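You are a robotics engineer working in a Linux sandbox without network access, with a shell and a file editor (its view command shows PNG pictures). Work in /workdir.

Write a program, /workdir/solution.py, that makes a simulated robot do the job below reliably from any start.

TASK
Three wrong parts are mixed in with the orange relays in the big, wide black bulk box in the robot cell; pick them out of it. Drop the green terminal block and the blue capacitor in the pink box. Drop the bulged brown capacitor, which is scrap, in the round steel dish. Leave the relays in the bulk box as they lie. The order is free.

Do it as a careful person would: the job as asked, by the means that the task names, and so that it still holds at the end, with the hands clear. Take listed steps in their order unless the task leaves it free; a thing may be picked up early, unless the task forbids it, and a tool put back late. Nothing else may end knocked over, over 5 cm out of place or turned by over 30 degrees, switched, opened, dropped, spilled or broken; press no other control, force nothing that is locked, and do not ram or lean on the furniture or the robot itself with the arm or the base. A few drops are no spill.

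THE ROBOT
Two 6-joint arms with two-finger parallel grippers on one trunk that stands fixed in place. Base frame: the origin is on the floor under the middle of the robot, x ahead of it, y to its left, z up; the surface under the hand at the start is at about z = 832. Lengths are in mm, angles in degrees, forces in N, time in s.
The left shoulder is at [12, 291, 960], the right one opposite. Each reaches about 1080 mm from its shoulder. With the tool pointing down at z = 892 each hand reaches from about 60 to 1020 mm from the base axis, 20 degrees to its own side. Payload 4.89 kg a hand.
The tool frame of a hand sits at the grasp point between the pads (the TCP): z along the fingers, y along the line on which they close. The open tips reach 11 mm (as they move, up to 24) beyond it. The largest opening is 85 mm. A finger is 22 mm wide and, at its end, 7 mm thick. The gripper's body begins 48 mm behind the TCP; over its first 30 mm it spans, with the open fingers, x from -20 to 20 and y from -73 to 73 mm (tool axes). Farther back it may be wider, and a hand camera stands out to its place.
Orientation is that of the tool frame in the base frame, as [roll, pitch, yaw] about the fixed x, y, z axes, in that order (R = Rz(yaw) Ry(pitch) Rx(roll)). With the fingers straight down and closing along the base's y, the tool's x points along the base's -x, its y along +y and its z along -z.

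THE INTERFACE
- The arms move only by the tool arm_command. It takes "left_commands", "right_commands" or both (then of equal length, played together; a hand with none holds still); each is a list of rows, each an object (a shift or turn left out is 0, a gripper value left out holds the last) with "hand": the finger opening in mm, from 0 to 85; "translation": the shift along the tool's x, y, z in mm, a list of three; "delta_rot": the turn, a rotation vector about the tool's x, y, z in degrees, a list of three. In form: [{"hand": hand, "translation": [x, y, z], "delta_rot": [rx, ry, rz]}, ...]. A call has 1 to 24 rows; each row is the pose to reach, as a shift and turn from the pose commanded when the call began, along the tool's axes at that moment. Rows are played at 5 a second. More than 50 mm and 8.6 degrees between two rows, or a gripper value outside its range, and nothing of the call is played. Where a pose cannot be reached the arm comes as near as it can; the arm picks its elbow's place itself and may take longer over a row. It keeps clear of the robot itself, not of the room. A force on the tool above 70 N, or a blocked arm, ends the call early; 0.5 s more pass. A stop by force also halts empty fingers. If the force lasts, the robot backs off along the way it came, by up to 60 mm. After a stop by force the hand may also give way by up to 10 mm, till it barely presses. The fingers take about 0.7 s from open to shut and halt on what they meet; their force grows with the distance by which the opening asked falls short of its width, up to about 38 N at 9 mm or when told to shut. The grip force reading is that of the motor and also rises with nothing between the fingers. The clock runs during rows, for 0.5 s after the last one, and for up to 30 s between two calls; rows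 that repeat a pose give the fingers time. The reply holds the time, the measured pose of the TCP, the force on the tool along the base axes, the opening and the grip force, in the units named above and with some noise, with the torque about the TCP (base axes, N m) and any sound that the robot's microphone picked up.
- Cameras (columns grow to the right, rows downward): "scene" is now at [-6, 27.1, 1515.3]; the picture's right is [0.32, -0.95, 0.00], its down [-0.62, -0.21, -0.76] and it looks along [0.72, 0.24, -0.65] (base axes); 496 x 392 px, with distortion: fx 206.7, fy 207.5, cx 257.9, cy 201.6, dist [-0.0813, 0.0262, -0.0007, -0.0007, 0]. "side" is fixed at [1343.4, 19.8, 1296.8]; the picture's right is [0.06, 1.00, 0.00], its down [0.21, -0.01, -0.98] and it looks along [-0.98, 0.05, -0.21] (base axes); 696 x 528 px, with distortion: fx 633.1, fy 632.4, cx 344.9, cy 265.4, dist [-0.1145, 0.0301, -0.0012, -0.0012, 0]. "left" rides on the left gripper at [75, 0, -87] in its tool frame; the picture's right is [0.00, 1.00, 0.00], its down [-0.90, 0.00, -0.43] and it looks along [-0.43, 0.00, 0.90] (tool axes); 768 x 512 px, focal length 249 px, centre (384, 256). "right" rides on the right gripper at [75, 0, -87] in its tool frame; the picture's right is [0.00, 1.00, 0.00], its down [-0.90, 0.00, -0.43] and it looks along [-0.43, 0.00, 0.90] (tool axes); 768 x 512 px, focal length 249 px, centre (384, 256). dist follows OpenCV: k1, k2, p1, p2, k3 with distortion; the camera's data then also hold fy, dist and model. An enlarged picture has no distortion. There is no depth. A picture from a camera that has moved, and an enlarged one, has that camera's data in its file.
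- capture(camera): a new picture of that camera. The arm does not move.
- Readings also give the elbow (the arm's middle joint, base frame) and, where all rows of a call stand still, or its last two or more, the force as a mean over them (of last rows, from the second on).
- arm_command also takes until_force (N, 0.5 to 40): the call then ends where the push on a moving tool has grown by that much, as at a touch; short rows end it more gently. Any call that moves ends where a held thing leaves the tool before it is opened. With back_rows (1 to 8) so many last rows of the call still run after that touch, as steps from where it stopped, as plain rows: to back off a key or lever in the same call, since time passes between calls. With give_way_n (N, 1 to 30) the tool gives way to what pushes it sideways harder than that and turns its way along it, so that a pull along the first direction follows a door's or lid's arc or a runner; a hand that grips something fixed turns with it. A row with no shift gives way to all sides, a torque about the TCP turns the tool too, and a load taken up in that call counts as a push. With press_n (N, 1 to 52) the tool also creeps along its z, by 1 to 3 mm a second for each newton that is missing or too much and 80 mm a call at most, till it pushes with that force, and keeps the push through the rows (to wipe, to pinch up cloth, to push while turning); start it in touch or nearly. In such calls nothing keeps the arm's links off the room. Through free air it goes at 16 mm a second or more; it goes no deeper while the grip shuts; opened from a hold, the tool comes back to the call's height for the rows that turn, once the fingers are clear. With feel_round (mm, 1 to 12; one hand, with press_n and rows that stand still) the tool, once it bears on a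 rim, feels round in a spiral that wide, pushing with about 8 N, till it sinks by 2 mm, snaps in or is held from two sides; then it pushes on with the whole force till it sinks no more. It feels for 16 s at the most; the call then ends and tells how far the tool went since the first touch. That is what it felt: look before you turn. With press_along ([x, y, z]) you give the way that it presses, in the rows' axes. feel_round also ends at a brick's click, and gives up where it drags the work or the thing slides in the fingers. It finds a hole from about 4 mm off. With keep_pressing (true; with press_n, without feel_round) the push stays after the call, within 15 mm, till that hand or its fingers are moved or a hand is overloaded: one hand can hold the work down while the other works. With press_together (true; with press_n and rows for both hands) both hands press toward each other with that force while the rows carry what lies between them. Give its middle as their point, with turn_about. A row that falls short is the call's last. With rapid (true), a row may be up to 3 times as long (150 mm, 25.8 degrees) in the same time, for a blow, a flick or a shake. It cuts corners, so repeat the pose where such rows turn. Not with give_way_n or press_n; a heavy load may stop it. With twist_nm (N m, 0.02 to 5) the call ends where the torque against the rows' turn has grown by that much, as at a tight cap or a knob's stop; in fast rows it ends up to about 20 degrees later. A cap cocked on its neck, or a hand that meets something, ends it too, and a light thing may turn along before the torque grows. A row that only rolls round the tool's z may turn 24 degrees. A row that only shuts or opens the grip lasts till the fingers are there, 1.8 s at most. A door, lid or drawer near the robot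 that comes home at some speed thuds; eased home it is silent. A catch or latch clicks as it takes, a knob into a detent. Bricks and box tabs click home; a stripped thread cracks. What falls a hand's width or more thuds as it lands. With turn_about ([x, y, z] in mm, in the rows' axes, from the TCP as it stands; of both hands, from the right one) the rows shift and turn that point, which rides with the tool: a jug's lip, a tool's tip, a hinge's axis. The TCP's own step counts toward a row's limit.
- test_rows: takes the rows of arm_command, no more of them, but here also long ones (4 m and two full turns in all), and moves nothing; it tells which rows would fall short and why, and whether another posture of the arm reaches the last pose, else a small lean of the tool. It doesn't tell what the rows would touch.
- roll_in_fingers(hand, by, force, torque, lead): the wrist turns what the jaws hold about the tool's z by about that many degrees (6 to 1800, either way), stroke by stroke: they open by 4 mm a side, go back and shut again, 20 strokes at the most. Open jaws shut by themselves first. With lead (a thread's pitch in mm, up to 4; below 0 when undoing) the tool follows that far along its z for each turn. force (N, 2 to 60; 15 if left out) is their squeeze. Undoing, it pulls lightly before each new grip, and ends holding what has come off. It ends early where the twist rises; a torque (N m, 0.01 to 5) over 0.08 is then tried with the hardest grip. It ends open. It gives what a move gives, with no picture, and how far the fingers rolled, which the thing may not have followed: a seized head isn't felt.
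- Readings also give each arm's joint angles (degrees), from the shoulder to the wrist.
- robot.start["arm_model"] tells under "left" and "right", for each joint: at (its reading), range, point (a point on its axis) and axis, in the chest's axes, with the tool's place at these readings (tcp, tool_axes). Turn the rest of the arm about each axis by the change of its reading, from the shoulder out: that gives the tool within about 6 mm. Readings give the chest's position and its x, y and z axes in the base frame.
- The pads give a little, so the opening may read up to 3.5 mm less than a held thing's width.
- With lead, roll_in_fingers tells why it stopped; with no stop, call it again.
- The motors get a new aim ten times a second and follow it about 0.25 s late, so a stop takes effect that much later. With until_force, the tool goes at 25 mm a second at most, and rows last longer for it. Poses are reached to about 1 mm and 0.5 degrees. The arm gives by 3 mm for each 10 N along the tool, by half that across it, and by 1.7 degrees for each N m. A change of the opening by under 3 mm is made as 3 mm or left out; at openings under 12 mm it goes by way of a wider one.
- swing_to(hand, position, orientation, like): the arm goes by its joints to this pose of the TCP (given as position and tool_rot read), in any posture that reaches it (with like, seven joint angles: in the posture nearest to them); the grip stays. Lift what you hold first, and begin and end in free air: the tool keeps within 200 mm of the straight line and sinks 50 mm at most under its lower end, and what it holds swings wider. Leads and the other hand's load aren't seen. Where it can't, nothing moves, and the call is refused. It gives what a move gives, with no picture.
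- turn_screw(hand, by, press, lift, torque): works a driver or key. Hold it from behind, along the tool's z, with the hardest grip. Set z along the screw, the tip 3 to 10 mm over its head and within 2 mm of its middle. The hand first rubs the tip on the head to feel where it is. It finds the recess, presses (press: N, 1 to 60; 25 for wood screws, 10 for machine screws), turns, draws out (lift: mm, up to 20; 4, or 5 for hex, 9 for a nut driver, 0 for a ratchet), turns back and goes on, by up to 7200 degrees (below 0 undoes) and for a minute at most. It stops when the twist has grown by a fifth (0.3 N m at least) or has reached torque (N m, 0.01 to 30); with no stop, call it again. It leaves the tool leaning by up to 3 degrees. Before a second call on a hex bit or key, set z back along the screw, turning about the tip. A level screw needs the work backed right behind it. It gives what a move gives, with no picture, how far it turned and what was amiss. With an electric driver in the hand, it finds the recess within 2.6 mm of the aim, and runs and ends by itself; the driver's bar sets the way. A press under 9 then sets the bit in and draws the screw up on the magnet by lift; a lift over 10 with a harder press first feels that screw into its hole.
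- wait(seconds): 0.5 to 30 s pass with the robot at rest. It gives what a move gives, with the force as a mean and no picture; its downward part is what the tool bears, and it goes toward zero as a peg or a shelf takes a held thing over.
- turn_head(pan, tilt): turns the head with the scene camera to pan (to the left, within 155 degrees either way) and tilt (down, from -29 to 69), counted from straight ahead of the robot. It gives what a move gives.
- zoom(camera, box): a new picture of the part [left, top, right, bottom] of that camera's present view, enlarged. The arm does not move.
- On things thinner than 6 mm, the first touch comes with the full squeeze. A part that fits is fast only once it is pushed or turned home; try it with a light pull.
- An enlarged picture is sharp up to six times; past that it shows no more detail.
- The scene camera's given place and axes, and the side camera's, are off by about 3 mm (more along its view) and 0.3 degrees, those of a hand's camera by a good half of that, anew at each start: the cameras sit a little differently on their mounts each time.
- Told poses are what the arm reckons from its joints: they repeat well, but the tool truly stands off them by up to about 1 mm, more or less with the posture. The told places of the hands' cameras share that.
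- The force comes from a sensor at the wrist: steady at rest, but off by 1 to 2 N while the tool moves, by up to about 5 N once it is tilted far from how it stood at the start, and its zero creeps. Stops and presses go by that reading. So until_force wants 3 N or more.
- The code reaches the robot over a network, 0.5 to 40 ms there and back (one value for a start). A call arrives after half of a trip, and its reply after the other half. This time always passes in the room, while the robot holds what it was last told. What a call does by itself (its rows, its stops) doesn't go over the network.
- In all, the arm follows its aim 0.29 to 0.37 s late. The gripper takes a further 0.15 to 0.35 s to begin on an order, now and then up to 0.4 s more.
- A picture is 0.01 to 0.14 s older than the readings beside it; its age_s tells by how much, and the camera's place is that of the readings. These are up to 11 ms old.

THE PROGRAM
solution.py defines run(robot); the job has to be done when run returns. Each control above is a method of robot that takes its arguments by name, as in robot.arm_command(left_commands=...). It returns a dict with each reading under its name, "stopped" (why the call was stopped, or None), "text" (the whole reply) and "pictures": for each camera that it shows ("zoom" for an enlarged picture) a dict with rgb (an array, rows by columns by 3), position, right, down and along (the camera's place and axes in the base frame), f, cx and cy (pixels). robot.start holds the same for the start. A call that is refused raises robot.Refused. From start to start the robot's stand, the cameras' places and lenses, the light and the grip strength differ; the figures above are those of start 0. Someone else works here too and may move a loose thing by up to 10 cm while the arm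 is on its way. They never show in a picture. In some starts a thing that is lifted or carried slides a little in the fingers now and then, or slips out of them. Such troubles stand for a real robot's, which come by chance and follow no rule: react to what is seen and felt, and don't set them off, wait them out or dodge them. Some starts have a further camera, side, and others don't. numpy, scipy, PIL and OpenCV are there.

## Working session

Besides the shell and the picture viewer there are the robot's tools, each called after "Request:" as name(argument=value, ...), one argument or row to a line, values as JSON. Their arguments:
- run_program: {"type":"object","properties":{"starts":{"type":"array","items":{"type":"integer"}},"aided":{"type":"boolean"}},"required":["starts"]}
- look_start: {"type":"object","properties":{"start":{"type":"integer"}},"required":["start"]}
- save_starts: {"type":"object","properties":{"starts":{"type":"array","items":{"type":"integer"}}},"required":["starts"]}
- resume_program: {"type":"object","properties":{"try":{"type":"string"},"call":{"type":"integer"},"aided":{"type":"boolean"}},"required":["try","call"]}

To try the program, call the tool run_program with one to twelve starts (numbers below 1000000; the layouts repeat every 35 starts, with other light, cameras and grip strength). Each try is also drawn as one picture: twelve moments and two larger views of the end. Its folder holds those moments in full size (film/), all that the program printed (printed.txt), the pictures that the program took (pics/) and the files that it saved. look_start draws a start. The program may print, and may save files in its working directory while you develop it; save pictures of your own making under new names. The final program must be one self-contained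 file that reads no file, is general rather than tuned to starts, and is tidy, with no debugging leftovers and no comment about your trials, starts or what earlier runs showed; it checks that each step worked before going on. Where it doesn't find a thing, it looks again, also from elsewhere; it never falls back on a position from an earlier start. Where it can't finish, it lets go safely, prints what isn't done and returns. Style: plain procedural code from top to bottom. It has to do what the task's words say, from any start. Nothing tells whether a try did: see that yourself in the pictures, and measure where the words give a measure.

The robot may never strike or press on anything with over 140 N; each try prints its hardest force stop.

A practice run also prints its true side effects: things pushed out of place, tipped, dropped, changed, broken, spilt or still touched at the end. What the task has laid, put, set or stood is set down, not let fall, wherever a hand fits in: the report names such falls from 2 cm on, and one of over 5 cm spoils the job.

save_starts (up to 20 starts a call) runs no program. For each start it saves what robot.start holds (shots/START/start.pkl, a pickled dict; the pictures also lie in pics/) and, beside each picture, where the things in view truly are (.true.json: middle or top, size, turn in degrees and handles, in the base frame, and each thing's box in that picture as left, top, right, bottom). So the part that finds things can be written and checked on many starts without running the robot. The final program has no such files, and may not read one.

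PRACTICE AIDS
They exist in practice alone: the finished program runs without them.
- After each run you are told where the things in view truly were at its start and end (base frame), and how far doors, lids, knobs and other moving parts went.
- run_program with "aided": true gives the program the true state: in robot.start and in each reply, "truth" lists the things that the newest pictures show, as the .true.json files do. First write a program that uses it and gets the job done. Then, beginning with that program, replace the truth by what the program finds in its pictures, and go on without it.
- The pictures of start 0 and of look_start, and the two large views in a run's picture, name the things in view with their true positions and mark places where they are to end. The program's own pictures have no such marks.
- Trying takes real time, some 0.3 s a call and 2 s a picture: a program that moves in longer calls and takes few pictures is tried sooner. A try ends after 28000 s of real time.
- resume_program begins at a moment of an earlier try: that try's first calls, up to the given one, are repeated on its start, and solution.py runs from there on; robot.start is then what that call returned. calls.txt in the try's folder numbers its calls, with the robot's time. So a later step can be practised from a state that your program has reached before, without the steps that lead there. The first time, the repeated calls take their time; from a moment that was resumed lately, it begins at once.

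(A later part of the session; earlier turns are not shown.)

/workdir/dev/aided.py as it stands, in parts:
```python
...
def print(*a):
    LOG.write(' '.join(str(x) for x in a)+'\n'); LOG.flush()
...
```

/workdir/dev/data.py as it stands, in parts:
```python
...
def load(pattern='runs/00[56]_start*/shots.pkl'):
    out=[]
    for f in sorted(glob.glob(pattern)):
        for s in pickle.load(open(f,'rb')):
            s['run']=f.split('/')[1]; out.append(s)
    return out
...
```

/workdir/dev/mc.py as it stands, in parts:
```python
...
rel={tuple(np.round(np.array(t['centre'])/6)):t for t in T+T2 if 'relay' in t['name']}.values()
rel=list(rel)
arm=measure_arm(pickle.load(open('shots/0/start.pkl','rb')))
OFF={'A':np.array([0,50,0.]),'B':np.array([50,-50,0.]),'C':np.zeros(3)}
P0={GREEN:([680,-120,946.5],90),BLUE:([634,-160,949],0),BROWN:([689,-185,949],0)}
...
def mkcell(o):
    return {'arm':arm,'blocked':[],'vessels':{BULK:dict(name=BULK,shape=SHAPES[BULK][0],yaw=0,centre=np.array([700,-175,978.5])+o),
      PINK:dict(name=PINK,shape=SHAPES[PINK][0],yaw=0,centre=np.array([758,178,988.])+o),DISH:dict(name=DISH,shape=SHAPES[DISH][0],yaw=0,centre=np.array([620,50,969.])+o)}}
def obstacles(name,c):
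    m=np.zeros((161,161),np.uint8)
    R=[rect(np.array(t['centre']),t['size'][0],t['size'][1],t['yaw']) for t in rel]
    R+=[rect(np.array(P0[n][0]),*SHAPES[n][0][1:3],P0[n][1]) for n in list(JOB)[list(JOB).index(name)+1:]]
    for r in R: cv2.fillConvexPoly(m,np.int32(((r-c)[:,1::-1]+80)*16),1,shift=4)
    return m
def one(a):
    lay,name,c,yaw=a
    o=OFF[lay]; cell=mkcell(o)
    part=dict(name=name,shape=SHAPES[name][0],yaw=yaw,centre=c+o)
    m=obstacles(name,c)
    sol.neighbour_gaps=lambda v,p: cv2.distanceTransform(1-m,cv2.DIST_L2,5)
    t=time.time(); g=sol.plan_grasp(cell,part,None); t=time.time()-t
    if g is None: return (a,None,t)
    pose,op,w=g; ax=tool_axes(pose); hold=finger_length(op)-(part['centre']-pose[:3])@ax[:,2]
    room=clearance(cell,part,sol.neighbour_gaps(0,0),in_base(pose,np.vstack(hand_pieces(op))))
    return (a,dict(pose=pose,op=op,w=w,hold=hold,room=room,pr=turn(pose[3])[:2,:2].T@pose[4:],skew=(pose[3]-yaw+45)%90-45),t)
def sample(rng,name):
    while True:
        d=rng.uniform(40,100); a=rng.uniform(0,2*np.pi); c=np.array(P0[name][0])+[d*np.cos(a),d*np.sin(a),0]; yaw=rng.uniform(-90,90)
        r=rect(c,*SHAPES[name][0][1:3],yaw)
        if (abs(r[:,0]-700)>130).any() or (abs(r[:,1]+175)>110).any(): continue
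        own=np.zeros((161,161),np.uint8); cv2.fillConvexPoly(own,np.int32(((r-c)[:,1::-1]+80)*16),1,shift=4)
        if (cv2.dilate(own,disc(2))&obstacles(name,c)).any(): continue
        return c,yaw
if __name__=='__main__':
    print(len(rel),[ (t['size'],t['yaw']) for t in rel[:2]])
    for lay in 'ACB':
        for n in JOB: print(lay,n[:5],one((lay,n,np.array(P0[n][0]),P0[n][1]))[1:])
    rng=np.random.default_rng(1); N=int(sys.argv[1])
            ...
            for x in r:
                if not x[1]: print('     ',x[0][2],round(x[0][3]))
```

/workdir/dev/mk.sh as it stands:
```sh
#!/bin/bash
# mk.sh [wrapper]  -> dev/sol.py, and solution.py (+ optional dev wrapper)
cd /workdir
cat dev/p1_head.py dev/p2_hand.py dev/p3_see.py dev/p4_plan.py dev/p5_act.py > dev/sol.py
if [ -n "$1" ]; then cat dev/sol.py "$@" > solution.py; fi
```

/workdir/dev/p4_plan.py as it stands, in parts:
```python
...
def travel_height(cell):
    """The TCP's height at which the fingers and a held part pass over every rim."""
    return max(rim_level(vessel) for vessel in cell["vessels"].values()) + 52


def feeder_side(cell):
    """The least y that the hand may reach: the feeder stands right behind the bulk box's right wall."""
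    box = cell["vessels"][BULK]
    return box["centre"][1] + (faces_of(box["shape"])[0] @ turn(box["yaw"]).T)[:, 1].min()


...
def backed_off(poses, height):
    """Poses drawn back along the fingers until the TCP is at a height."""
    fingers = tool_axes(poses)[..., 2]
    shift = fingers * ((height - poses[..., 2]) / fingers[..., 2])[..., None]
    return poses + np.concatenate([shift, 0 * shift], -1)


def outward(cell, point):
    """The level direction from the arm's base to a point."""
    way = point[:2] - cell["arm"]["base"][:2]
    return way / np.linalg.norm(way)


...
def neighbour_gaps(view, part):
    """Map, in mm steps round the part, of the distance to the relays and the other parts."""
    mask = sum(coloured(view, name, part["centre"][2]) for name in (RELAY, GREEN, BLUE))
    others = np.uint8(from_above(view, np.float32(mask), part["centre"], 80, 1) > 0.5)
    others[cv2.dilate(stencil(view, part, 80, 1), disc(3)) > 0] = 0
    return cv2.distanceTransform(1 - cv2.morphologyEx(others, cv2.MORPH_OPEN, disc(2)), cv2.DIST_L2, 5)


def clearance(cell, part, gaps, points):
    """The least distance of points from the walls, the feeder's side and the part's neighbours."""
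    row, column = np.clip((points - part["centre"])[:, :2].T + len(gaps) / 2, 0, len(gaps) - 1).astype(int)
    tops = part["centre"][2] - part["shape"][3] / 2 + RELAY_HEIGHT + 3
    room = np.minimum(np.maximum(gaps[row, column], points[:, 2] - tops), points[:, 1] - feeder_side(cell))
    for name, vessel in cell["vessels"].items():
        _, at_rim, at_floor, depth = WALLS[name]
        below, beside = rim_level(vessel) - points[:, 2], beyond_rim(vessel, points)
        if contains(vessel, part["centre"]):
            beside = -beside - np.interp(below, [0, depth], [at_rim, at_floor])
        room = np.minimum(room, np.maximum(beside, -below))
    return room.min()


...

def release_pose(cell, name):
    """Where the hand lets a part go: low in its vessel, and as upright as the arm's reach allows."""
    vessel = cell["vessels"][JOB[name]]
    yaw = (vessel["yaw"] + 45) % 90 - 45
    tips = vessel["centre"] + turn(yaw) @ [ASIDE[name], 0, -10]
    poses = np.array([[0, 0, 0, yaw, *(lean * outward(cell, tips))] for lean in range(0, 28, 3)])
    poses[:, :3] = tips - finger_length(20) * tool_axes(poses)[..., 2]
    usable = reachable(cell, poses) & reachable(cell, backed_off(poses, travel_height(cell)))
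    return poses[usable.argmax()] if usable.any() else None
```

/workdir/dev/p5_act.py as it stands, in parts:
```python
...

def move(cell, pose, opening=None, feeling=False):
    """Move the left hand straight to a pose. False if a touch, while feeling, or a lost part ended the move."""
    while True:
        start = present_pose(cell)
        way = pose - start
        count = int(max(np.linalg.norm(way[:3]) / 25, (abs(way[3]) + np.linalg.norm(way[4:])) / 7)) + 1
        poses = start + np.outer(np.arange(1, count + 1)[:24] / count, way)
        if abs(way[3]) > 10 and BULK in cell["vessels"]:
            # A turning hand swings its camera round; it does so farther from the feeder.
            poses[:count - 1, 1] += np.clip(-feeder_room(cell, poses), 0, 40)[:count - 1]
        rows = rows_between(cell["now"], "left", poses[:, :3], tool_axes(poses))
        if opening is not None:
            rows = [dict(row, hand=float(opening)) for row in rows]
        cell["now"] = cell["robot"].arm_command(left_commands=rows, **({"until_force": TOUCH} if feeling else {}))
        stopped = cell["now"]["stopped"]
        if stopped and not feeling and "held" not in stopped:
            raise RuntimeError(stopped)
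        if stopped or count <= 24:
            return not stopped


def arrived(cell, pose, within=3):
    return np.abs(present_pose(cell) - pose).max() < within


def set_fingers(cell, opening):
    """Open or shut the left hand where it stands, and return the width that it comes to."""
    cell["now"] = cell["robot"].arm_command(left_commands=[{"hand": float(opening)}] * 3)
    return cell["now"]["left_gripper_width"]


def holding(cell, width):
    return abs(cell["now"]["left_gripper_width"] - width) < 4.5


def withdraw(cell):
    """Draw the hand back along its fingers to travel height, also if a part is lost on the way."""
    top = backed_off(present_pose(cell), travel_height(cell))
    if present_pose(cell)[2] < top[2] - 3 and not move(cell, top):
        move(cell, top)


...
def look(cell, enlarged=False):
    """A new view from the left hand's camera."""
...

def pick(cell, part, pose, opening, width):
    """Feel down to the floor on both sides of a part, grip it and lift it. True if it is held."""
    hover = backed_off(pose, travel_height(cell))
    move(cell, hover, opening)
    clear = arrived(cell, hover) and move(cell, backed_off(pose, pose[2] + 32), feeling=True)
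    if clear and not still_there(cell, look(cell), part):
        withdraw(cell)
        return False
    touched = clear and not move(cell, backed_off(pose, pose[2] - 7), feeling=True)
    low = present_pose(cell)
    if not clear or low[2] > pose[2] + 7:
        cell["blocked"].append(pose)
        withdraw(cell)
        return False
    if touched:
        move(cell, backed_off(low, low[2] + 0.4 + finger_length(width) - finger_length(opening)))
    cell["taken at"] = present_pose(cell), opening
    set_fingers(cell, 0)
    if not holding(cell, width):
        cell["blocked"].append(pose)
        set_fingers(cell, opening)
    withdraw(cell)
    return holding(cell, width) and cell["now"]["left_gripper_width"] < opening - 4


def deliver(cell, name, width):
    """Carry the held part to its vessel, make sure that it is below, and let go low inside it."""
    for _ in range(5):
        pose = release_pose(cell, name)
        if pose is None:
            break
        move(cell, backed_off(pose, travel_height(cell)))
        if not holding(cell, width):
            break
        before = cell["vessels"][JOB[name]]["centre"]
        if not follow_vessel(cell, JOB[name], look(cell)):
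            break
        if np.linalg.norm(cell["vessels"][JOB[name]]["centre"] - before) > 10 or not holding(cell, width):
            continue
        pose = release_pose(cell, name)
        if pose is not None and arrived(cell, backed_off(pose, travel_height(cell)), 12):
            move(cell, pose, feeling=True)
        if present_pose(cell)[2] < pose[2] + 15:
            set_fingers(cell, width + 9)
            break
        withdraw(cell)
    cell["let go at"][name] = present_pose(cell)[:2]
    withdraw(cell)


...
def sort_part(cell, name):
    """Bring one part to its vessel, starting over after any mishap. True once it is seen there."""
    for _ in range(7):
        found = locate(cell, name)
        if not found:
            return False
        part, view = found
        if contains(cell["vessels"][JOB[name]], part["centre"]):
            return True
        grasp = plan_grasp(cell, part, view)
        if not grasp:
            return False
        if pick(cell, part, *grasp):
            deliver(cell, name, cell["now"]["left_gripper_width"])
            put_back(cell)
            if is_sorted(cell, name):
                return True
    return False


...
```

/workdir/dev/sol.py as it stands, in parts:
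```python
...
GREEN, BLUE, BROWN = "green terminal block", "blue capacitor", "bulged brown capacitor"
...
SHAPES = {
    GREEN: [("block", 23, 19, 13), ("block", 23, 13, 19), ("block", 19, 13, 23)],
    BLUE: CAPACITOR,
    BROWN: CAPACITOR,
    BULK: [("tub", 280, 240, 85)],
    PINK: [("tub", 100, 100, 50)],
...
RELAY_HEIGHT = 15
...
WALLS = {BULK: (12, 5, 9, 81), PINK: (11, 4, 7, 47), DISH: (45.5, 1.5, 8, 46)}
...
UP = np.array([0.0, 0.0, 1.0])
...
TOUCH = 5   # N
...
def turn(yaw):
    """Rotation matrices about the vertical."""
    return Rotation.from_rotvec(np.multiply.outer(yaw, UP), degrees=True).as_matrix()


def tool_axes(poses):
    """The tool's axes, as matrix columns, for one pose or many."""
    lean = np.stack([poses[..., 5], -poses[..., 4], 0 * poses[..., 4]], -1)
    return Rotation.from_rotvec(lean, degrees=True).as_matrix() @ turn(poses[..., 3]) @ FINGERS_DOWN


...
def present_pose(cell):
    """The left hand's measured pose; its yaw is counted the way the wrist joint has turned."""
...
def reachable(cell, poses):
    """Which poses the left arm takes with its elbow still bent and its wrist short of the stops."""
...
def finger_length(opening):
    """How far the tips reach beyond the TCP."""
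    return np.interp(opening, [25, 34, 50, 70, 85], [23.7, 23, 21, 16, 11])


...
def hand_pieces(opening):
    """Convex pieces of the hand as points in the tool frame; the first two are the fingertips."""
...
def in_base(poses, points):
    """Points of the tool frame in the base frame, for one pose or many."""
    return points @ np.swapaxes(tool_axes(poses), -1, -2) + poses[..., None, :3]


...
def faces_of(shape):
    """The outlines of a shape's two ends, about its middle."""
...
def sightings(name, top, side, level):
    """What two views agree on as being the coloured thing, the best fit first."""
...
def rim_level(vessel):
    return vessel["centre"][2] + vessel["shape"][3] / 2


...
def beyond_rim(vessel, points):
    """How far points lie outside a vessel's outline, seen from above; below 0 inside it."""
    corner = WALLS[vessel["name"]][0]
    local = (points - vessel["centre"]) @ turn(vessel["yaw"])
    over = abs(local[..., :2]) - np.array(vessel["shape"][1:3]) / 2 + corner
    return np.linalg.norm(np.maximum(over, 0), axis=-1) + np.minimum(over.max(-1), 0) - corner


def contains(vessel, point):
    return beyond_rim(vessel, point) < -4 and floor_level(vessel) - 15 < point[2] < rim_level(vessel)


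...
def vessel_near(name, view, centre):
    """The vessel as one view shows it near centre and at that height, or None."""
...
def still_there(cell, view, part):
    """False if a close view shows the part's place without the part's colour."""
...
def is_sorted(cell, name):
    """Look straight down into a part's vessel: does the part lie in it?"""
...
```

```bash
cd /workdir; python3 - <<'E'
s=open('dev/p4_plan.py').read()
a=s.index('def clearance'); b=s.index('def release_pose')
s=s[:a]+'''def neighbour_room(part, gaps, points):
    """How far points are from the things that lie round the part."""
    offsets = points - part["centre"]
    cells = np.clip(offsets[..., :2] + len(gaps) / 2, 0, len(gaps) - 1).astype(int)
    return np.maximum(gaps[cells[..., 0], cells[..., 1]], offsets[..., 2] + part["shape"][3] / 2 - RELAY_HEIGHT - 2)


def wall_room(cell, part, points):
    """How far points are from the vessels' walls, on the part's side of them, and from the feeder."""
    room = points[..., 1] - feeder_side(cell)
    for name, vessel in cell["vessels"].items():
        _, at_rim, at_floor, depth = WALLS[name]
        below, beside = rim_level(vessel) - points[..., 2], beyond_rim(vessel, points)
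        if contains(vessel, part["centre"]):
            beside = -beside - np.interp(below, [0, depth], [at_rim, at_floor])
        room = np.minimum(room, np.maximum(beside, -below))
    return room


def hand_points(opening):
    """Points all over the hand, and over the gap between its fingertips."""
    gap = product((-11, 0, 11), np.linspace(-opening / 2, opening / 2, 12), [finger_length(opening)])
    return np.vstack(hand_pieces(opening) + [list(gap)])


def best_fitting(cell, part, gaps, poses, openings, cost):
    """Index of the pose in reach that has the best mix of low cost and room round the hand, or None.

    The hand widens toward the wrist, so where it fits at the end it also gets there along its fingers.
    """
    for pose in cell["failed"]:
        cost = cost + 6 * (abs(poses - pose) < [12, 12, 20, 20, 10, 10]).all(1)
    usable = reachable(cell, poses) & reachable(cell, backed_off(poses, travel_height(cell)))
    hands = {opening: hand_points(opening) for opening in set(openings)}
    best, least = None, 14
    for index in np.flatnonzero(usable)[cost[usable].argsort()]:
        if cost[index] >= least:
            break
        points = in_base(poses[index], hands[openings[index]])
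        room = neighbour_room(part, gaps, points).min()
        if room >= 1.5:
            room = min(room, wall_room(cell, part, points).min())
        total = cost[index] + 1.2 * max(7 - room, 0)
        if room >= 1.5 and total < least:
            best, least = index, total
    return best


def plan_grasp(cell, part, gaps):
    """A deep grasp with the fingertips on the floor, as (pose, opening, width gripped), or None."""
    form, length, width, height = part["shape"]
    quarter, skew, pitch, roll, shift, play = np.array(list(product(
        range(-3, 4), (0, -12, 12, -24, 24), range(-42, 43, 6), range(-15, 16, 5), (0, -5, 5), (7, 4)))).T
    yaw = part["yaw"] + 90 * quarter + skew
    lean = np.einsum("nij,jn->ni", turn(yaw)[:, :2, :2], [pitch, roll])
    poses = np.column_stack([np.zeros((len(yaw), 3)), yaw, lean])
    axes = tool_axes(poses)
    outline = np.vstack(faces_of(part["shape"])) @ turn(part["yaw"]).T
    openings = 2 * np.round(abs(axes[..., 1] @ outline.T).max(1) + play)
    lowest = 11 * abs(axes[:, 2, 0]) + (openings / 2 + 7) * abs(axes[:, 2, 1])
    hold = (height / 2 + shift * axes[:, 2, 0] - lowest) / -axes[:, 2, 2]   # from the part's middle to the tips
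    poses[:, :3] = (part["centre"] + shift[:, None] * axes[..., 0]
                    + (hold - finger_length(openings))[:, None] * axes[..., 2])

    lengthwise = quarter % 2 == 1
    cost = 0.06 * abs(pitch) + 0.1 * abs(roll) + 0.15 * abs(skew) + 0.2 * abs(shift) + 0.003 * abs(yaw)
    cost += 0.6 * np.maximum(height / 2 - hold, 0) + 0.8 * (7 - play) + 4 * (lengthwise & (form == "roller"))
    best = best_fitting(cell, part, gaps, poses, openings, np.where(hold > 3, cost, np.inf))
    return None if best is None else (poses[best], openings[best], length if lengthwise[best] else width)


def plan_slide(cell, part, gaps):
    """For a hemmed-in part: a pose with the shut fingertips on top of it and a way to open floor, or None."""
    leans = range(-42, 43, 7)
    poses = np.array(list(product([0.0], [0], [0], range(-210, 181, 15), leans, leans)))
    corners = in_base(poses, np.array(list(product((-11, 11), (-7, 7), [finger_length(0)]))))
    lowest = corners[..., 2:] < corners[..., 2:].min(1, keepdims=True) + 1
    poses[:, :3] = part["centre"] + UP * part["shape"][3] / 2 - (corners * lowest).sum(1) / lowest.sum(1)
    cost = 0.12 * np.hypot(poses[:, 4], poses[:, 5]) + 0.003 * abs(poses[:, 3])
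    best = best_fitting(cell, part, gaps, poses, np.zeros(len(poses)), cost)
    if best is None:
        return None

    ways = np.vstack([length * turn(np.arange(0, 360, 10))[..., 0] for length in (15, 25, 35)])
    paths = part["centre"] + np.linspace(0, 1, 8)[:, None, None] * ways
    outline = np.vstack(faces_of(part["shape"])) @ turn(part["yaw"]).T * [1, 1, 0]
    bumps = (neighbour_room(part, gaps, paths[2:, :, None] + outline) < 1).any(2).mean(0)
    hand_room = wall_room(cell, part, in_base(poses[best], hand_points(0)) + ways[:, None]).min(1)
    gain = np.minimum(neighbour_room(part, gaps, paths[-1]), 35) + np.minimum(wall_room(cell, part, paths[-1]), 70)
    gain -= 0.4 * ways[:, :2] @ outward(cell, part["centre"]) + 100 * bumps + 1000 * (hand_room < 1)
    return poses[best], ways[gain.argmax()]


'''+s[b:]
open('dev/p4_plan.py','w').write(s)

s=open('dev/p5_act.py').read()
s=s.replace('''def move(cell, pose, opening=None, feeling=False):
    """Move the left hand straight to a pose. False if a touch, while feeling, or a lost part ended the move."""''','''def move(cell, pose, opening=None, until_force=None):
    """Move the left hand straight to a pose. False if that force, or a lost part, ended the move early."""''')
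s=s.replace('''**({"until_force": TOUCH} if feeling else {}))''','''**guard)''').replace('''    while True:
        start = present_pose(cell)''','''    guard = {"until_force": until_force} if until_force else {}
    while True:
        start = present_pose(cell)''').replace("if stopped and not feeling and","if stopped and not guard and").replace("feeling=True","until_force=TOUCH")
a=s.index('def pick'); b=s.index('def deliver')
s=s[:a]+'''def feel_down(cell, part, pose, opening):
    """Come down to a pose at the part till the fingertips touch. False if the part is gone or the way barred."""
    hover = backed_off(pose, travel_height(cell))
    move(cell, hover, opening)
    if arrived(cell, hover) and move(cell, backed_off(pose, pose[2] + 32), until_force=TOUCH):
        if not still_there(cell, look(cell), part):
            return False
        move(cell, backed_off(pose, pose[2] - 7), until_force=TOUCH)
        if present_pose(cell)[2] < pose[2] + 7:
            return True
    cell["failed"].append(pose)
    return False


def slide(cell, part, pose, way):
    """Draw a part along the floor under the shut fingertips."""
    if feel_down(cell, part, pose, 0):
        pressed = present_pose(cell) - [0, 0, 1.5, 0, 0, 0]
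        move(cell, pressed)
        move(cell, pressed + [*way, 0, 0, 0], until_force=2 * TOUCH)
    withdraw(cell)


def pick(cell, part, pose, opening, width):
    """Grip a part just above the floor and lift it. True if it is held."""
    held = feel_down(cell, part, pose, opening)
    if held:
        low = present_pose(cell)
        move(cell, backed_off(low, low[2] + 0.4 + finger_length(width) - finger_length(opening)))
        cell["taken at"] = present_pose(cell), opening
        set_fingers(cell, 0)
        held = holding(cell, width)
        if not held:
            cell["failed"].append(pose)
            set_fingers(cell, opening)
    withdraw(cell)
    return held and holding(cell, width)


'''+s[b:]
s=s.replace('''        grasp = plan_grasp(cell, part, view)
        if not grasp:
            return False
        if pick(cell, part, *grasp):
''','''        gaps = neighbour_gaps(view, part)
        grasp = plan_grasp(cell, part, gaps)
        if not grasp:
            push = plan_slide(cell, part, gaps)
            if not push:
                return False
            slide(cell, part, *push)
        elif pick(cell, part, *grasp):
''').replace("for _ in range(7):\n        found","for _ in range(8):\n        found").replace('"blocked"','"failed"')
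s=s.replace('''    """Open or shut the left hand where it stands, and return the width that it comes to."""''','''    """Open or shut the left hand where it stands."""''').replace('''    return cell["now"]["left_gripper_width"]


def holding''','''

def holding''')
open('dev/p5_act.py','w').write(s)

s=open('dev/mc.py').read()
a=s.index("L=load("); b=s.index("arm=measure_arm")
s=s[:a]+'''rel=[dict(centre=[x,y,947],size=[29,24],yaw=w) for x,y,w in [(595,-93,4),(739,-90,-152),(743,-130,-89),(600,-255,171),(661,-259,-113),(723,-232,96),(698,-252,-75),(794,-103,148),(754,-221,-98),(790,-151,177),(751,-258,-11),(790,-259,150),(785,-197,-112),(805,-229,64)]]
'''+s[b:]
s=s.replace("'blocked'","'failed'")
a=s.index("def one"); b=s.index("def sample")
s=s[:a]+'''def one(a):
    lay,name,c,yaw=a
    o=OFF[lay]; cell=mkcell(o); slides=[]; t=time.time()
    for k in range(5):
        part=dict(name=name,shape=SHAPES[name][0],yaw=yaw,centre=c+o)
        gaps=cv2.distanceTransform(1-obstacles(name,c),cv2.DIST_L2,5)
        g=sol.plan_grasp(cell,part,gaps)
        if g: break
        p=sol.plan_slide(cell,part,gaps)
        if not p: return (a,None,time.time()-t,slides)
        way=p[1]; 
        if name!=GREEN: ac=turn(yaw)[:,1]; way=way-0.55*ac*(way@ac)
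        slides.append((p[0][3:],way)); c=c+way
    t=time.time()-t
    if g is None: return (a,None,t,slides)
    pose,op,w=g; ax=tool_axes(pose); hold=finger_length(op)-(part['centre']-pose[:3])@ax[:,2]
    P=in_base(pose,hand_points(op)); room=min(neighbour_room(part,gaps,P).min(),wall_room(cell,part,P).min())
    return (a,dict(pose=pose,op=op,w=w,hold=hold,room=room,pr=turn(pose[3])[:2,:2].T@pose[4:],skew=(pose[3]-yaw+45)%90-45),t,slides)
'''+s[b:]
s=s.replace("    print(len(rel),[ (t['size'],t['yaw']) for t in rel[:2]])\n","")
s=s.replace("print(lay,n[:5],one((lay,n,np.array(P0[n][0]),P0[n][1]))[1:])","r=one((lay,n,np.array(P0[n][0]),P0[n][1])); print(lay,n[:5],*['%s %s'%(k,np.round(v,1)) for k,v in r[1].items()],r[3])")
s=s.replace("'hold<4","'slides',np.bincount([len(x[3]) for x in r]),'hold<4").replace("round(x[0][3]))","round(x[0][3]),x[3])")
open('dev/mc.py','w').write(s)
E
dev/mk.sh dev/w_log.py; time python3 dev/mc.py 30
```

```text
A green pose [680.  -70.  963.2  90.    0.    0. ] op 32.0 w 19 hold 6.5 room 17.0 pr [0. 0.] skew 0.0 []
A blue  pose [ 634.  -110.   963.2    0.     0.     0. ] op 32.0 w 18 hold 9.0 room 21.0 pr [0. 0.] skew 0.0 []
A bulge pose [ 684.  -135.   963.2    0.     0.     0. ] op 32.0 w 18 hold 9.0 room 15.8 pr [0. 0.] skew 0.0 []
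C green pose [ 680.  -120.   963.2   90.     0.     0. ] op 32.0 w 19 hold 6.5 room 17.0 pr [0. 0.] skew 0.0 []
C blue  pose [ 634.  -160.   963.2    0.     0.     0. ] op 32.0 w 18 hold 9.0 room 21.0 pr [0. 0.] skew 0.0 []
C bulge pose [ 685.6 -185.   964.9    0.    12.     0. ] op 32.0 w 18 hold 6.9 room 11.6 pr [12.  0.] skew 0.0 []
B green pose [ 730.  -161.   964.9   90.    -0.   -12. ] op 32.0 w 19 hold 3.2 room 9.7 pr [-12.   0.] skew 0.0 []
B blue  pose [ 680.6 -210.   964.9 -180.    12.     0. ] op 32.0 w 18 hold 6.9 room 9.7 pr [-12.   0.] skew 0.0 []
B bulge pose [ 737.1 -235.   965.6 -180.    24.     0. ] op 32.0 w 18 hold 7.2 room 8.8 pr [-24.   0.] skew 0.0 []
A green none 0/30 slides [22  8] hold<4: 8 room<3: 11 tight 4 ends 12 t max 4.6
A blue  none 0/30 slides [23  7] hold<4: 6 room<3: 2 tight 2 ends 6 t max 9.3
A bulge none 0/30 slides [29  1] hold<4: 3 room<3: 3 tight 0 ends 3 t max 4.5
C green none 0/30 slides [22  7  1] hold<4: 10 room<3: 5 tight 5 ends 17 t max 7.1
C blue  none 0/30 slides [24  6] hold<4: 4 room<3: 2 tight 1 ends 8 t max 5.4
C bulge none 0/30 slides [29  1] hold<4: 2 room<3: 0 tight 0 ends 7 t max 5.8
B green none 0/30 slides [10 18  1  1] hold<4: 14 room<3: 10 tight 6 ends 13 t max 5.5
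B blue  none 0/30 slides [22  6  2] hold<4: 6 room<3: 3 tight 0 ends 10 t max 8.7
B bulge none 0/30 slides [25  5] hold<4: 7 room<3: 1 tight 2 ends 7 t max 3.9
real	2m56.343s
user	5m35.067s
sys	0m2.195s
```

```bash
cd /workdir; sed -i 's/cost += 0.6 \* np.maximum(height/cost += 1.2 * np.maximum(height/' dev/p4_plan.py; sed -i 's/best, least = None, 14/best, least = None, 15/' dev/p4_plan.py; dev/mk.sh dev/w_log.py
cat > dev/brief.sh <<'E'
#!/bin/bash
for d in "$@"; do echo "== $d"; grep -E "^   (vessels_in|locate|plan_|still_there  -> False|pick  -> False|is_sorted.*False|sightings.*\[\]|vessel_near.*None)|held|blocked|truth|INJ" $d/log.txt | sed -e "s/('[a-z]*', [0-9, ]*) //g" -e 's/  */ /g' | cut -c1-${W:-200}; done
E
chmod +x dev/brief.sh
```

```text
(no output)
```

Request:
run_program(
  starts=[1,8,19,23,25,14],
  aided=true,
)

```text
start 1: the program ran to its end; ended at 167 s after 74 calls; force stops 0; side effects: none; picture: runs/011_start1/film.png
truly, at the start (base frame, mm): green terminal block middle [730.0, -170.0, 946.0], turned 90.0 degrees; pink antistatic box middle [808.0, 128.0, 988.0], turned 90.0 degrees; blue capacitor middle [684.0, -210.0, 949.0], turned 90.0 degrees; bulged brown capacitor middle [739.0, -235.0, 949.0], turned 90.0 degrees; steel dish middle [670.0, 0.0, 969.0], turned 90.0 degrees; orange relay middle [645.0, -143.0, 947.0], turned 4.0 degrees; orange relay middle [650.0, -305.0, 947.0], turned 171.0 degrees
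truly, at the end (base frame, mm): green terminal block middle [831.0, 126.0, 971.0], turned 7.0 degrees; pink antistatic box middle [808.0, 128.0, 988.0], turned 90.0 degrees; blue capacitor middle [797.0, 127.0, 977.0], turned -86.0 degrees; bulged brown capacitor middle [677.0, -2.0, 957.0], turned -91.0 degrees; steel dish middle [670.0, 0.0, 969.0], turned 90.0 degrees; orange relay middle [789.0, -140.0, 947.0], turned -152.0 degrees; orange relay middle [646.0, -143.0, 947.0], turned 4.0 degrees; orange relay middle [844.0, -153.0, 947.0], turned 148.0 degrees; narrow white tray middle [920.0, 50.0, 953.0], turned 90.0 degrees; orange relay middle [793.0, -180.0, 947.0], turned -89.0 degrees; black bulk box middle [750.0, -225.0, 978.0], turned 90.0 degrees; orange relay middle [840.0, -201.0, 947.0], turned 177.0 degrees; orange relay middle [835.0, -247.0, 947.0], turned -112.0 degrees; orange relay middle [804.0, -271.0, 947.0], turned -98.0 degrees; orange relay middle [774.0, -282.0, 947.0], turned 96.0 degrees; orange relay middle [855.0, -279.0, 947.0], turned 64.0 degrees
All three parts are sorted.

start 8: the program ran to its end; ended at 250 s after 128 calls; force stops 0; side effects: none; picture: runs/011_start8/film.png
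truly, at the start (base frame, mm): green terminal block middle [680.0, -120.0, 946.0], turned 90.0 degrees; pink antistatic box middle [758.0, 178.0, 988.0], turned 90.0 degrees; blue capacitor middle [634.0, -160.0, 949.0], turned 90.0 degrees; bulged brown capacitor middle [689.0, -185.0, 949.0], turned 90.0 degrees; steel dish middle [620.0, 50.0, 969.0], turned 90.0 degrees; orange relay middle [595.0, -93.0, 947.0], turned 4.0 degrees; orange relay middle [600.0, -255.0, 947.0], turned 171.0 degrees
truly, at the end (base frame, mm): green terminal block middle [791.0, 179.0, 970.0], turned -180.0 degrees; pink antistatic box middle [758.0, 178.0, 988.0], turned 90.0 degrees; blue capacitor middle [771.0, 179.0, 974.0], turned 180.0 degrees; bulged brown capacitor middle [608.0, 54.0, 957.0], turned 92.0 degrees; steel dish middle [620.0, 50.0, 969.0], turned 90.0 degrees; orange relay middle [739.0, -90.0, 947.0], turned -152.0 degrees; orange relay middle [595.0, -93.0, 947.0], turned 4.0 degrees; narrow white tray middle [870.0, 100.0, 953.0], turned 90.0 degrees; orange relay middle [794.0, -103.0, 947.0], turned 148.0 degrees; orange relay middle [743.0, -130.0, 947.0], turned -89.0 degrees; black bulk box middle [700.0, -175.0, 978.0], turned 90.0 degrees; orange relay middle [790.0, -151.0, 947.0], turned 177.0 degrees; orange relay middle [785.0, -197.0, 947.0], turned -112.0 degrees; orange relay middle [754.0, -221.0, 947.0], turned -98.0 degrees; orange relay middle [724.0, -232.0, 947.0], turned 96.0 degrees; orange relay middle [805.0, -229.0, 947.0], turned 64.0 degrees
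All three parts are sorted.

start 19: the program ran to its end; ended at 131 s after 66 calls; force stops 0; side effects: none; picture: runs/011_start19/film.png
truly, at the start (base frame, mm): green terminal block middle [680.0, -120.0, 946.0], turned 90.0 degrees; pink antistatic box middle [758.0, 178.0, 988.0], turned 90.0 degrees; blue capacitor middle [634.0, -160.0, 949.0], turned 90.0 degrees; bulged brown capacitor middle [689.0, -185.0, 949.0], turned 90.0 degrees; steel dish middle [620.0, 50.0, 969.0], turned 90.0 degrees
truly, at the end (base frame, mm): green terminal block middle [777.0, 177.0, 971.0], turned -179.0 degrees; pink antistatic box middle [758.0, 178.0, 988.0], turned 90.0 degrees; blue capacitor middle [741.0, 177.0, 978.0], turned 88.0 degrees; bulged brown capacitor middle [610.0, 50.0, 957.0], turned 91.0 degrees; steel dish middle [620.0, 50.0, 969.0], turned 90.0 degrees; orange relay middle [739.0, -90.0, 947.0], turned -152.0 degrees; narrow white tray middle [870.0, 100.0, 953.0], turned 90.0 degrees; orange relay middle [794.0, -103.0, 947.0], turned 148.0 degrees; orange relay middle [743.0, -130.0, 947.0], turned -89.0 degrees; black bulk box middle [700.0, -175.0, 978.0], turned 90.0 degrees; orange relay middle [790.0, -151.0, 947.0], turned 177.0 degrees; orange relay middle [785.0, -197.0, 947.0], turned -112.0 degrees; orange relay middle [754.0, -221.0, 947.0], turned -98.0 degrees; orange relay middle [723.0, -232.0, 947.0], turned 96.0 degrees; orange relay middle [805.0, -229.0, 947.0], turned 64.0 degrees; orange relay middle [698.0, -252.0, 947.0], turned -75.0 degrees
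All three parts are sorted.

start 23: the program ran to its end; ended at 132 s after 66 calls; force stops 0; side effects: none; picture: runs/011_start23/film.png
truly, at the start (base frame, mm): green terminal block middle [680.0, -120.0, 946.0], turned 90.0 degrees; pink antistatic box middle [758.0, 178.0, 988.0], turned 90.0 degrees; blue capacitor middle [634.0, -160.0, 949.0], turned 90.0 degrees; bulged brown capacitor middle [689.0, -185.0, 949.0], turned 90.0 degrees; steel dish middle [620.0, 50.0, 969.0], turned 90.0 degrees; orange relay middle [596.0, -92.0, 947.0], turned 4.0 degrees; orange relay middle [600.0, -254.0, 947.0], turned 171.0 degrees; orange relay middle [661.0, -258.0, 947.0], turned -113.0 degrees; black bulk box middle [700.0, -175.0, 978.0], turned 90.0 degrees; orange relay middle [698.0, -252.0, 947.0], turned -75.0 degrees; orange relay middle [724.0, -232.0, 947.0], turned 96.0 degrees; orange relay middle [739.0, -89.0, 947.0], turned -152.0 degrees; orange relay middle [743.0, -130.0, 947.0], turned -89.0 degrees; orange relay middle [754.0, -221.0, 947.0], turned -98.0 degrees; orange relay middle [751.0, -258.0, 947.0], turned -11.0 degrees
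truly, at the end (base frame, mm): green terminal block middle [769.0, 179.0, 972.0], turned -178.0 degrees; pink antistatic box middle [758.0, 178.0, 988.0], turned 90.0 degrees; blue capacitor middle [733.0, 173.0, 978.0], turned 85.0 degrees; bulged brown capacitor middle [600.0, 51.0, 957.0], turned 87.0 degrees; steel dish middle [620.0, 50.0, 969.0], turned 90.0 degrees; orange relay middle [739.0, -89.0, 947.0], turned -152.0 degrees; orange relay middle [596.0, -92.0, 947.0], turned 4.0 degrees; narrow white tray middle [870.0, 100.0, 953.0], turned 90.0 degrees; orange relay middle [794.0, -102.0, 947.0], turned 148.0 degrees; orange relay middle [743.0, -130.0, 947.0], turned -89.0 degrees; black bulk box middle [700.0, -175.0, 978.0], turned 90.0 degrees; orange relay middle [790.0, -151.0, 947.0], turned 177.0 degrees; orange relay middle [785.0, -197.0, 947.0], turned -112.0 degrees; orange relay middle [754.0, -221.0, 947.0], turned -98.0 degrees; orange relay middle [724.0, -232.0, 947.0], turned 96.0 degrees; orange relay middle [805.0, -229.0, 947.0], turned 64.0 degrees
All three parts are sorted.

start 25: the program ran to its end; ended at 150 s after 76 calls; force stops 0; side effects: none; picture: runs/011_start25/film.png
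truly, at the start (base frame, mm): green terminal block middle [680.0, -120.0, 946.0], turned 90.0 degrees; pink antistatic box middle [758.0, 178.0, 988.0], turned 90.0 degrees; blue capacitor middle [634.0, -160.0, 949.0], turned 90.0 degrees; bulged brown capacitor middle [689.0, -185.0, 949.0], turned 90.0 degrees; steel dish middle [620.0, 50.0, 969.0], turned 90.0 degrees; orange relay middle [600.0, -255.0, 947.0], turned 171.0 degrees; orange relay middle [661.0, -259.0, 947.0], turned -113.0 degrees; orange relay middle [595.0, -93.0, 947.0], turned 4.0 degrees; orange relay middle [698.0, -252.0, 947.0], turned -75.0 degrees; black bulk box middle [700.0, -175.0, 978.0], turned 90.0 degrees; orange relay middle [723.0, -232.0, 947.0], turned 96.0 degrees; orange relay middle [751.0, -259.0, 947.0], turned -11.0 degrees; orange relay middle [754.0, -221.0, 947.0], turned -98.0 degrees; orange relay middle [743.0, -130.0, 947.0], turned -89.0 degrees; orange relay middle [790.0, -259.0, 947.0], turned 150.0 degrees; orange relay middle [785.0, -197.0, 947.0], turned -112.0 degrees
truly, at the end (base frame, mm): green terminal block middle [767.0, 180.0, 972.0], turned 93.0 degrees; pink antistatic box middle [758.0, 178.0, 988.0], turned 90.0 degrees; blue capacitor middle [737.0, 180.0, 978.0], turned 89.0 degrees; bulged brown capacitor middle [601.0, 57.0, 957.0], turned 91.0 degrees; steel dish middle [620.0, 50.0, 969.0], turned 90.0 degrees; orange relay middle [739.0, -90.0, 947.0], turned -152.0 degrees; orange relay middle [595.0, -93.0, 947.0], turned 4.0 degrees; narrow white tray middle [870.0, 100.0, 953.0], turned 90.0 degrees; orange relay middle [794.0, -103.0, 947.0], turned 148.0 degrees; orange relay middle [743.0, -130.0, 947.0], turned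 -89.0 degrees; black bulk box middle [700.0, -175.0, 978.0], turned 90.0 degrees; orange relay middle [790.0, -151.0, 947.0], turned 177.0 degrees; orange relay middle [785.0, -197.0, 947.0], turned -112.0 degrees; orange relay middle [754.0, -221.0, 947.0], turned -98.0 degrees; orange relay middle [723.0, -232.0, 947.0], turned 96.0 degrees; orange relay middle [805.0, -229.0, 947.0], turned 64.0 degrees
All three parts are sorted.

start 14: the program ran to its end; ended at 182 s after 84 calls; force stops 0; side effects: none; picture: runs/011_start14/film.png
truly, at the start (base frame, mm): green terminal block middle [730.0, -170.0, 946.0], turned 90.0 degrees; pink antistatic box middle [808.0, 128.0, 988.0], turned 90.0 degrees; blue capacitor middle [684.0, -210.0, 949.0], turned 90.0 degrees; bulged brown capacitor middle [739.0, -235.0, 949.0], turned 90.0 degrees; steel dish middle [670.0, 0.0, 969.0], turned 90.0 degrees; orange relay middle [650.0, -305.0, 947.0], turned 171.0 degrees
truly, at the end (base frame, mm): green terminal block middle [826.0, 124.0, 972.0], turned -2.0 degrees; pink antistatic box middle [808.0, 128.0, 988.0], turned 90.0 degrees; blue capacitor middle [798.0, 126.0, 977.0], turned -89.0 degrees; bulged brown capacitor middle [689.0, -3.0, 957.0], turned -89.0 degrees; steel dish middle [670.0, 0.0, 969.0], turned 90.0 degrees; orange relay middle [789.0, -140.0, 947.0], turned -152.0 degrees; orange relay middle [646.0, -143.0, 947.0], turned 4.0 degrees; orange relay middle [844.0, -153.0, 947.0], turned 148.0 degrees; narrow white tray middle [920.0, 50.0, 953.0], turned 90.0 degrees; orange relay middle [793.0, -180.0, 947.0], turned -89.0 degrees; black bulk box middle [750.0, -225.0, 978.0], turned 90.0 degrees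; orange relay middle [840.0, -201.0, 947.0], turned 177.0 degrees; orange relay middle [835.0, -247.0, 947.0], turned -112.0 degrees; orange relay middle [804.0, -271.0, 947.0], turned -98.0 degrees; orange relay middle [774.0, -282.0, 947.0], turned 96.0 degrees; orange relay middle [855.0, -279.0, 947.0], turned 64.0 degrees
All three parts are sorted.
```

```bash
cd /workdir; W=250 dev/brief.sh runs/011_*
```

```text
== runs/011_start1
 sightings ['pink '] -> [] (1.2s)
 vessels_in -> {<black [ 725.3 -245.8 980.7] yaw -91 fit 0.44 seen 0.75 err [-24.7 -20.8 2.7]>, <steel [669.5 -1.5 968.2] yaw 0 fit 0.83 seen 0.00 err [-0.5 -1.5 -0.8]>} (16.9s)
 vessels_in -> {<black [ 743.9 -225.9 981.9] yaw -0 fit 0.36 seen 0.51 err [-6.1 -0.9 3.9]>, <pink [795.6 126.5 999.8] yaw -91 fit 0.91 seen 0.66 err [-12.4 -1.5 11.8]>, <steel [670.5 -1.5 967.4] yaw 0 fit 0.89 seen 0.00 err [ 0.5 -1.5 -1.6]>} (18.1s
 locate ['green'] -> [<green [ 732.9 -169.6 948.7] yaw -90 fit 0.90 seen 1.00 err [2.9 0.4 2.7]>, .] (28.1s)
 plan_grasp -> [[ 733.1 -170.9 966.5 102. 2.5 -11.7], 38.0, 19] (0.2s)
 truth white stacking tray [925.0, 577.0, 986.0] 90.0 0
 truth white stacking tray [925.0, 576.0, 972.0] 90.0 0
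 truth white stacking tray [925.0, 577.0, 959.0] 90.0 0
 truth white stacking tray [925.0, 576.0, 946.0] 90.0 0
 locate ['blue '] -> [<blue [ 686.7 -209.1 951.2] yaw 0 fit 0.81 seen 1.00 err [2.7 0.9 2.2]>, .] (18.0s)
 plan_grasp -> [[ 688.4 -209.1 967.1 -180. 12. 0. ], 32.0, 18] (0.2s)
 truth white stacking tray [925.0, 577.0, 986.0] 90.0 0
 truth white stacking tray [925.0, 576.0, 972.0] 90.0 0
 truth white stacking tray [925.0, 577.0, 959.0] 90.0 0
 truth white stacking tray [925.0, 576.0, 946.0] 90.0 0
 locate ['bulge'] -> [<bulge [ 742. -235.3 951.2] yaw -1 fit 0.92 seen 1.00 err [ 3. -0.3 2.2]>, .] (21.1s)
 plan_grasp -> [[ 740. -235.3 967.8 -181. 24. -0.4], 32.0, 18] (0.1s)
== runs/011_start14
 sightings ['pink '] -> [] (0.4s)
 vessels_in -> {<black [ 744.4 -224. 980.2] yaw 2 fit 0.51 seen 0.71 err [-5.6 1. 2.2]>, <steel [669.5 -1.5 968.7] yaw 0 fit 0.83 seen 0.00 err [-0.5 -1.5 -0.3]>} (15.0s)
 vessels_in -> {<black [ 746. -226.4 978.1] yaw -0 fit 0.38 seen 0.52 err [-4. -1.4 0.1]>, <pink [ 793.7 125.5 1001.4] yaw -92 fit 0.89 seen 0.72 err [-14.3 -2.5 13.4]>, <steel [669. -1.5 968.6] yaw 0 fit 0.88 seen 0.00 err [-1. -1.5 -0.4]>} (16.1s)
 locate ['green'] -> [<green [ 731.2 -168.6 948.2] yaw -90 fit 0.89 seen 1.00 err [1.2 1.4 2.2]>, .] (28.6s)
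 plan_grasp -> [[ 731.5 -169.9 966. 102. 2.5 -11.7], 38.0, 19] (0.3s)
 still_there -> False (0.0s)
 pick -> False (11.6s)
 locate ['green'] -> [<green [ 738.9 -139.1 948.2] yaw -90 fit 0.92 seen 1.00 err [1.9 0.9 2.2]>, .] (15.3s)
 plan_grasp -> [[ 737.2 -142. 967.9 90. 5. -6. ], 28.0, 19] (0.7s)
 truth white stacking tray [925.0, 577.0, 986.0] 90.0 0
 truth white stacking tray [925.0, 576.0, 972.0] 90.0 0
 truth white stacking tray [925.0, 577.0, 959.0] 90.0 0
 truth white stacking tray [925.0, 576.0, 946.0] 90.0 0
 locate ['blue '] -> [<blue [ 685.6 -208.4 950.7] yaw 0 fit 0.82 seen 1.00 err [1.6 1.6 1.7]>, .] (18.2s)
 plan_grasp -> [[ 687.3 -208.4 966.6 -180. 12. 0. ], 32.0, 18] (0.2s)
 truth white stacking tray [925.0, 577.0, 986.0] 90.0 0
 truth white stacking tray [925.0, 576.0, 972.0] 90.0 0
 truth white stacking tray [925.0, 577.0, 959.0] 90.0 0
 truth white stacking tray [925.0, 576.0, 946.0] 90.0 0
 locate ['bulge'] -> [<bulge [ 741.6 -234.5 950.7] yaw 1 fit 0.90 seen 1.00 err [2.6 0.5 1.7]>, .] (20.8s)
 plan_grasp -> [[ 739.7 -234.5 967.3 -179. 24. 0.4], 32.0, 18] (0.2s)
== runs/011_start19
 vessels_in -> {<black [ 698.4 -176.2 977.4] yaw 0 fit 0.74 seen 0.84 err [-1.6 -1.2 -0.6]>, <pink [757.9 175.6 986.8] yaw -93 fit 0.97 seen 0.61 err [-0.1 -2.4 -1.2]>, <steel [621.5 49.5 965.9] yaw 0 fit 0.87 seen 0.00 err [ 1.5 -0.5 -3.1]>} (15.9s)
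 locate ['green'] -> [<green [ 681. -119.9 945.4] yaw -90 fit 0.91 seen 1.00 err [ 1. 0.1 -0.6]>, .] (27.0s)
 plan_grasp -> [[ 681. -119.9 962.1 -90. 0. 0. ], 32.0, 19] (0.2s)
 locate ['blue '] -> [<blue [ 634.6 -159.7 947.9] yaw 0 fit 0.74 seen 1.00 err [ 0.6 0.3 -1.1]>, .] (18.2s)
 plan_grasp -> [[ 634.6 -159.7 962.1 0. 0. 0. ], 32.0, 18] (0.2s)
 locate ['bulge'] -> [<bulge [ 690. -184.1 947.9] yaw -1 fit 0.87 seen 0.99 err [ 1. 0.9 -1.1]>, .] (23.5s)
 plan_grasp -> [[ 691.7 -184.1 963.8 -1. 12. -0.2], 32.0, 18] (0.2s)
== runs/011_start23
 vessels_in -> {<black [ 693.3 -173.9 980.3] yaw 0 fit 0.72 seen 0.85 err [-6.7 1.1 2.3]>, <pink [751.9 175.4 989.8] yaw -92 fit 0.97 seen 0.65 err [-6.1 -2.6 1.8]>, <steel [617. 49.5 970.8] yaw 0 fit 0.88 seen 0.00 err [-3. -0.5 1.8]>} (18.2s)
 locate ['green'] -> [<green [ 679.5 -121.3 948.3] yaw -90 fit 0.92 seen 1.00 err [-0.5 -1.3 2.3]>, .] (25.0s)
 plan_grasp -> [[ 679.5 -121.3 965. -90. 0. 0. ], 32.0, 19] (0.2s)
 locate ['blue '] -> [<blue [ 636.5 -160.7 950.8] yaw 0 fit 0.73 seen 1.00 err [ 2.5 -0.7 1.8]>, .] (17.8s)
 plan_grasp -> [[ 636.5 -160.7 965. 0.5 0. 0. ], 32.0, 18] (0.2s)
 locate ['bulge'] -> [<bulge [ 690.8 -186.2 950.8] yaw -1 fit 0.91 seen 1.00 err [ 1.8 -1.2 1.8]>, .] (22.7s)
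 plan_grasp -> [[ 692.5 -186.2 966.7 -1. 12. -0.2], 32.0, 18] (0.2s)
== runs/011_start25
 vessels_in -> {<black [ 693.6 -172.2 980.6] yaw 0 fit 0.73 seen 0.85 err [-6.4 2.8 2.6]>, <pink [751.9 177.8 988. ] yaw -92 fit 0.97 seen 0.67 err [-6.1 -0.2 0. ]>, <steel [617. 51. 969.1] yaw 0 fit 0.87 seen 0.00 err [-3. 1. 0.1]>} (16.2s)
 locate ['green'] -> [<green [ 678.6 -120.5 948.6] yaw -90 fit 0.93 seen 1.00 err [-1.4 -0.5 2.6]>, .] (24.7s)
 plan_grasp -> [[ 678.6 -120.5 965.3 -90. 0. 0. ], 32.0, 19] (0.5s)
 still_there -> False (0.0s)
 pick -> False (15.9s)
 locate ['green'] -> [<green [ 670.8 -146.6 948.6] yaw -90 fit 0.92 seen 1.00 err [2.8 1.4 2.6]>, .] (18.6s)
 plan_grasp -> [[ 670.8 -146.6 964.3 -12. 0. 0. ], 40.0, 23] (0.2s)
 locate ['blue '] -> [<blue [ 635.1 -162.3 951.1] yaw 1 fit 0.76 seen 1.00 err [ 1.1 -2.3 2.1]>, .] (18.4s)
 plan_grasp -> [[ 635.1 -162.3 965.3 1. 0. 0. ], 32.0, 18] (0.2s)
 locate ['bulge'] -> [<bulge [ 689. -186.4 951.1] yaw 1 fit 0.92 seen 1.00 err [ 0. -1.4 2.1]>, .] (23.5s)
 plan_grasp -> [[ 690.7 -186.3 967. 1. 12. 0.2], 32.0, 18] (0.2s)
== runs/011_start8
 vessels_in -> {<black [ 696.3 -173.3 976.2] yaw 0 fit 0.64 seen 0.85 err [-3.7 1.7 -1.8]>, <pink [752.9 175.8 991.6] yaw -92 fit 0.96 seen 0.64 err [-5.1 -2.2 3.6]>, <steel [618.5 51. 968.7] yaw 0 fit 0.86 seen 0.00 err [-1.5 1. -0.3]>} (16.9s)
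 locate ['green'] -> [<green [ 680.1 -120. 944.2] yaw -90 fit 0.91 seen 1.00 err [ 0.1 0. -1.8]>, .] (25.0s)
 plan_grasp -> [[ 680.1 -120. 960.9 -90. 0. 0. ], 32.0, 19] (0.6s)
 locate ['blue '] -> [<blue [ 634.6 -159.8 946.7] yaw 0 fit 0.75 seen 1.00 err [ 0.6 0.2 -2.3]>, .] (18.6s)
 plan_grasp -> [[ 634.6 -159.8 960.9 0. 0. 0. ], 32.0, 18] (0.2s)
 still_there -> False (0.0s)
 pick -> False (15.8s)
 locate ['blue '] -> [<blue [ 596.3 -223.2 946.7] yaw -61 fit 0.70 seen 1.00 err [-0.7 0.8 -2.3]>, .] (19.2s)
 plan_grasp -> None (1.3s)
 plan_slide -> [[ 604.3 -223.2 980.6 0. 7. 0. ], [32.9 12. 0. ]] (0.4s)
 locate ['blue '] -> [<blue [ 601.1 -222.8 946.7] yaw -59 fit 0.89 seen 1.00 err [ 0.1 1.2 -2.3]>, .] (17.7s)
 plan_grasp -> None (1.6s)
 plan_slide -> [[ 610.6 -223.7 981. 15. 7. -7. ], [32.9 12. 0. ]] (0.8s)
 locate ['blue '] -> [<blue [ 603.9 -221.4 946.7] yaw -61 fit 0.90 seen 1.00 err [-1.1 1.6 -2.3]>, .] (16.8s)
 plan_grasp -> None (1.1s)
 plan_slide -> [[ 613.3 -222.4 981. 15. 7. -7. ], [32.9 12. 0. ]] (0.2s)
 locate ['blue '] -> [<blue [ 608. -220.9 946.7] yaw -58 fit 0.86 seen 1.00 err [-1. 1.1 -2.3]>, .] (18.2s)
 plan_grasp -> None (1.0s)
 plan_slide -> [[ 616. -224.9 981.2 0. 7. -7. ], [30.3 17.5 0. ]] (0.2s)
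 locate ['blue '] -> [<blue [ 619.6 -213.3 946.7] yaw -59 fit 0.92 seen 1.00 err [-1.4 0.7 -2.3]>, .] (16.4s)
 plan_grasp -> [[ 620.4 -211.2 962.9 31. -2.6 -7.4], 44.0, 28] (0.9s)
 locate ['bulge'] -> [<bulge [ 689.5 -184.8 946.7] yaw -1 fit 0.90 seen 1.00 err [ 0.5 0.2 -2.3]>, .] (23.2s)
 plan_grasp -> [[ 691.2 -184.8 962.6 -1. 12. -0.2], 32.0, 18] (0.1s)
```

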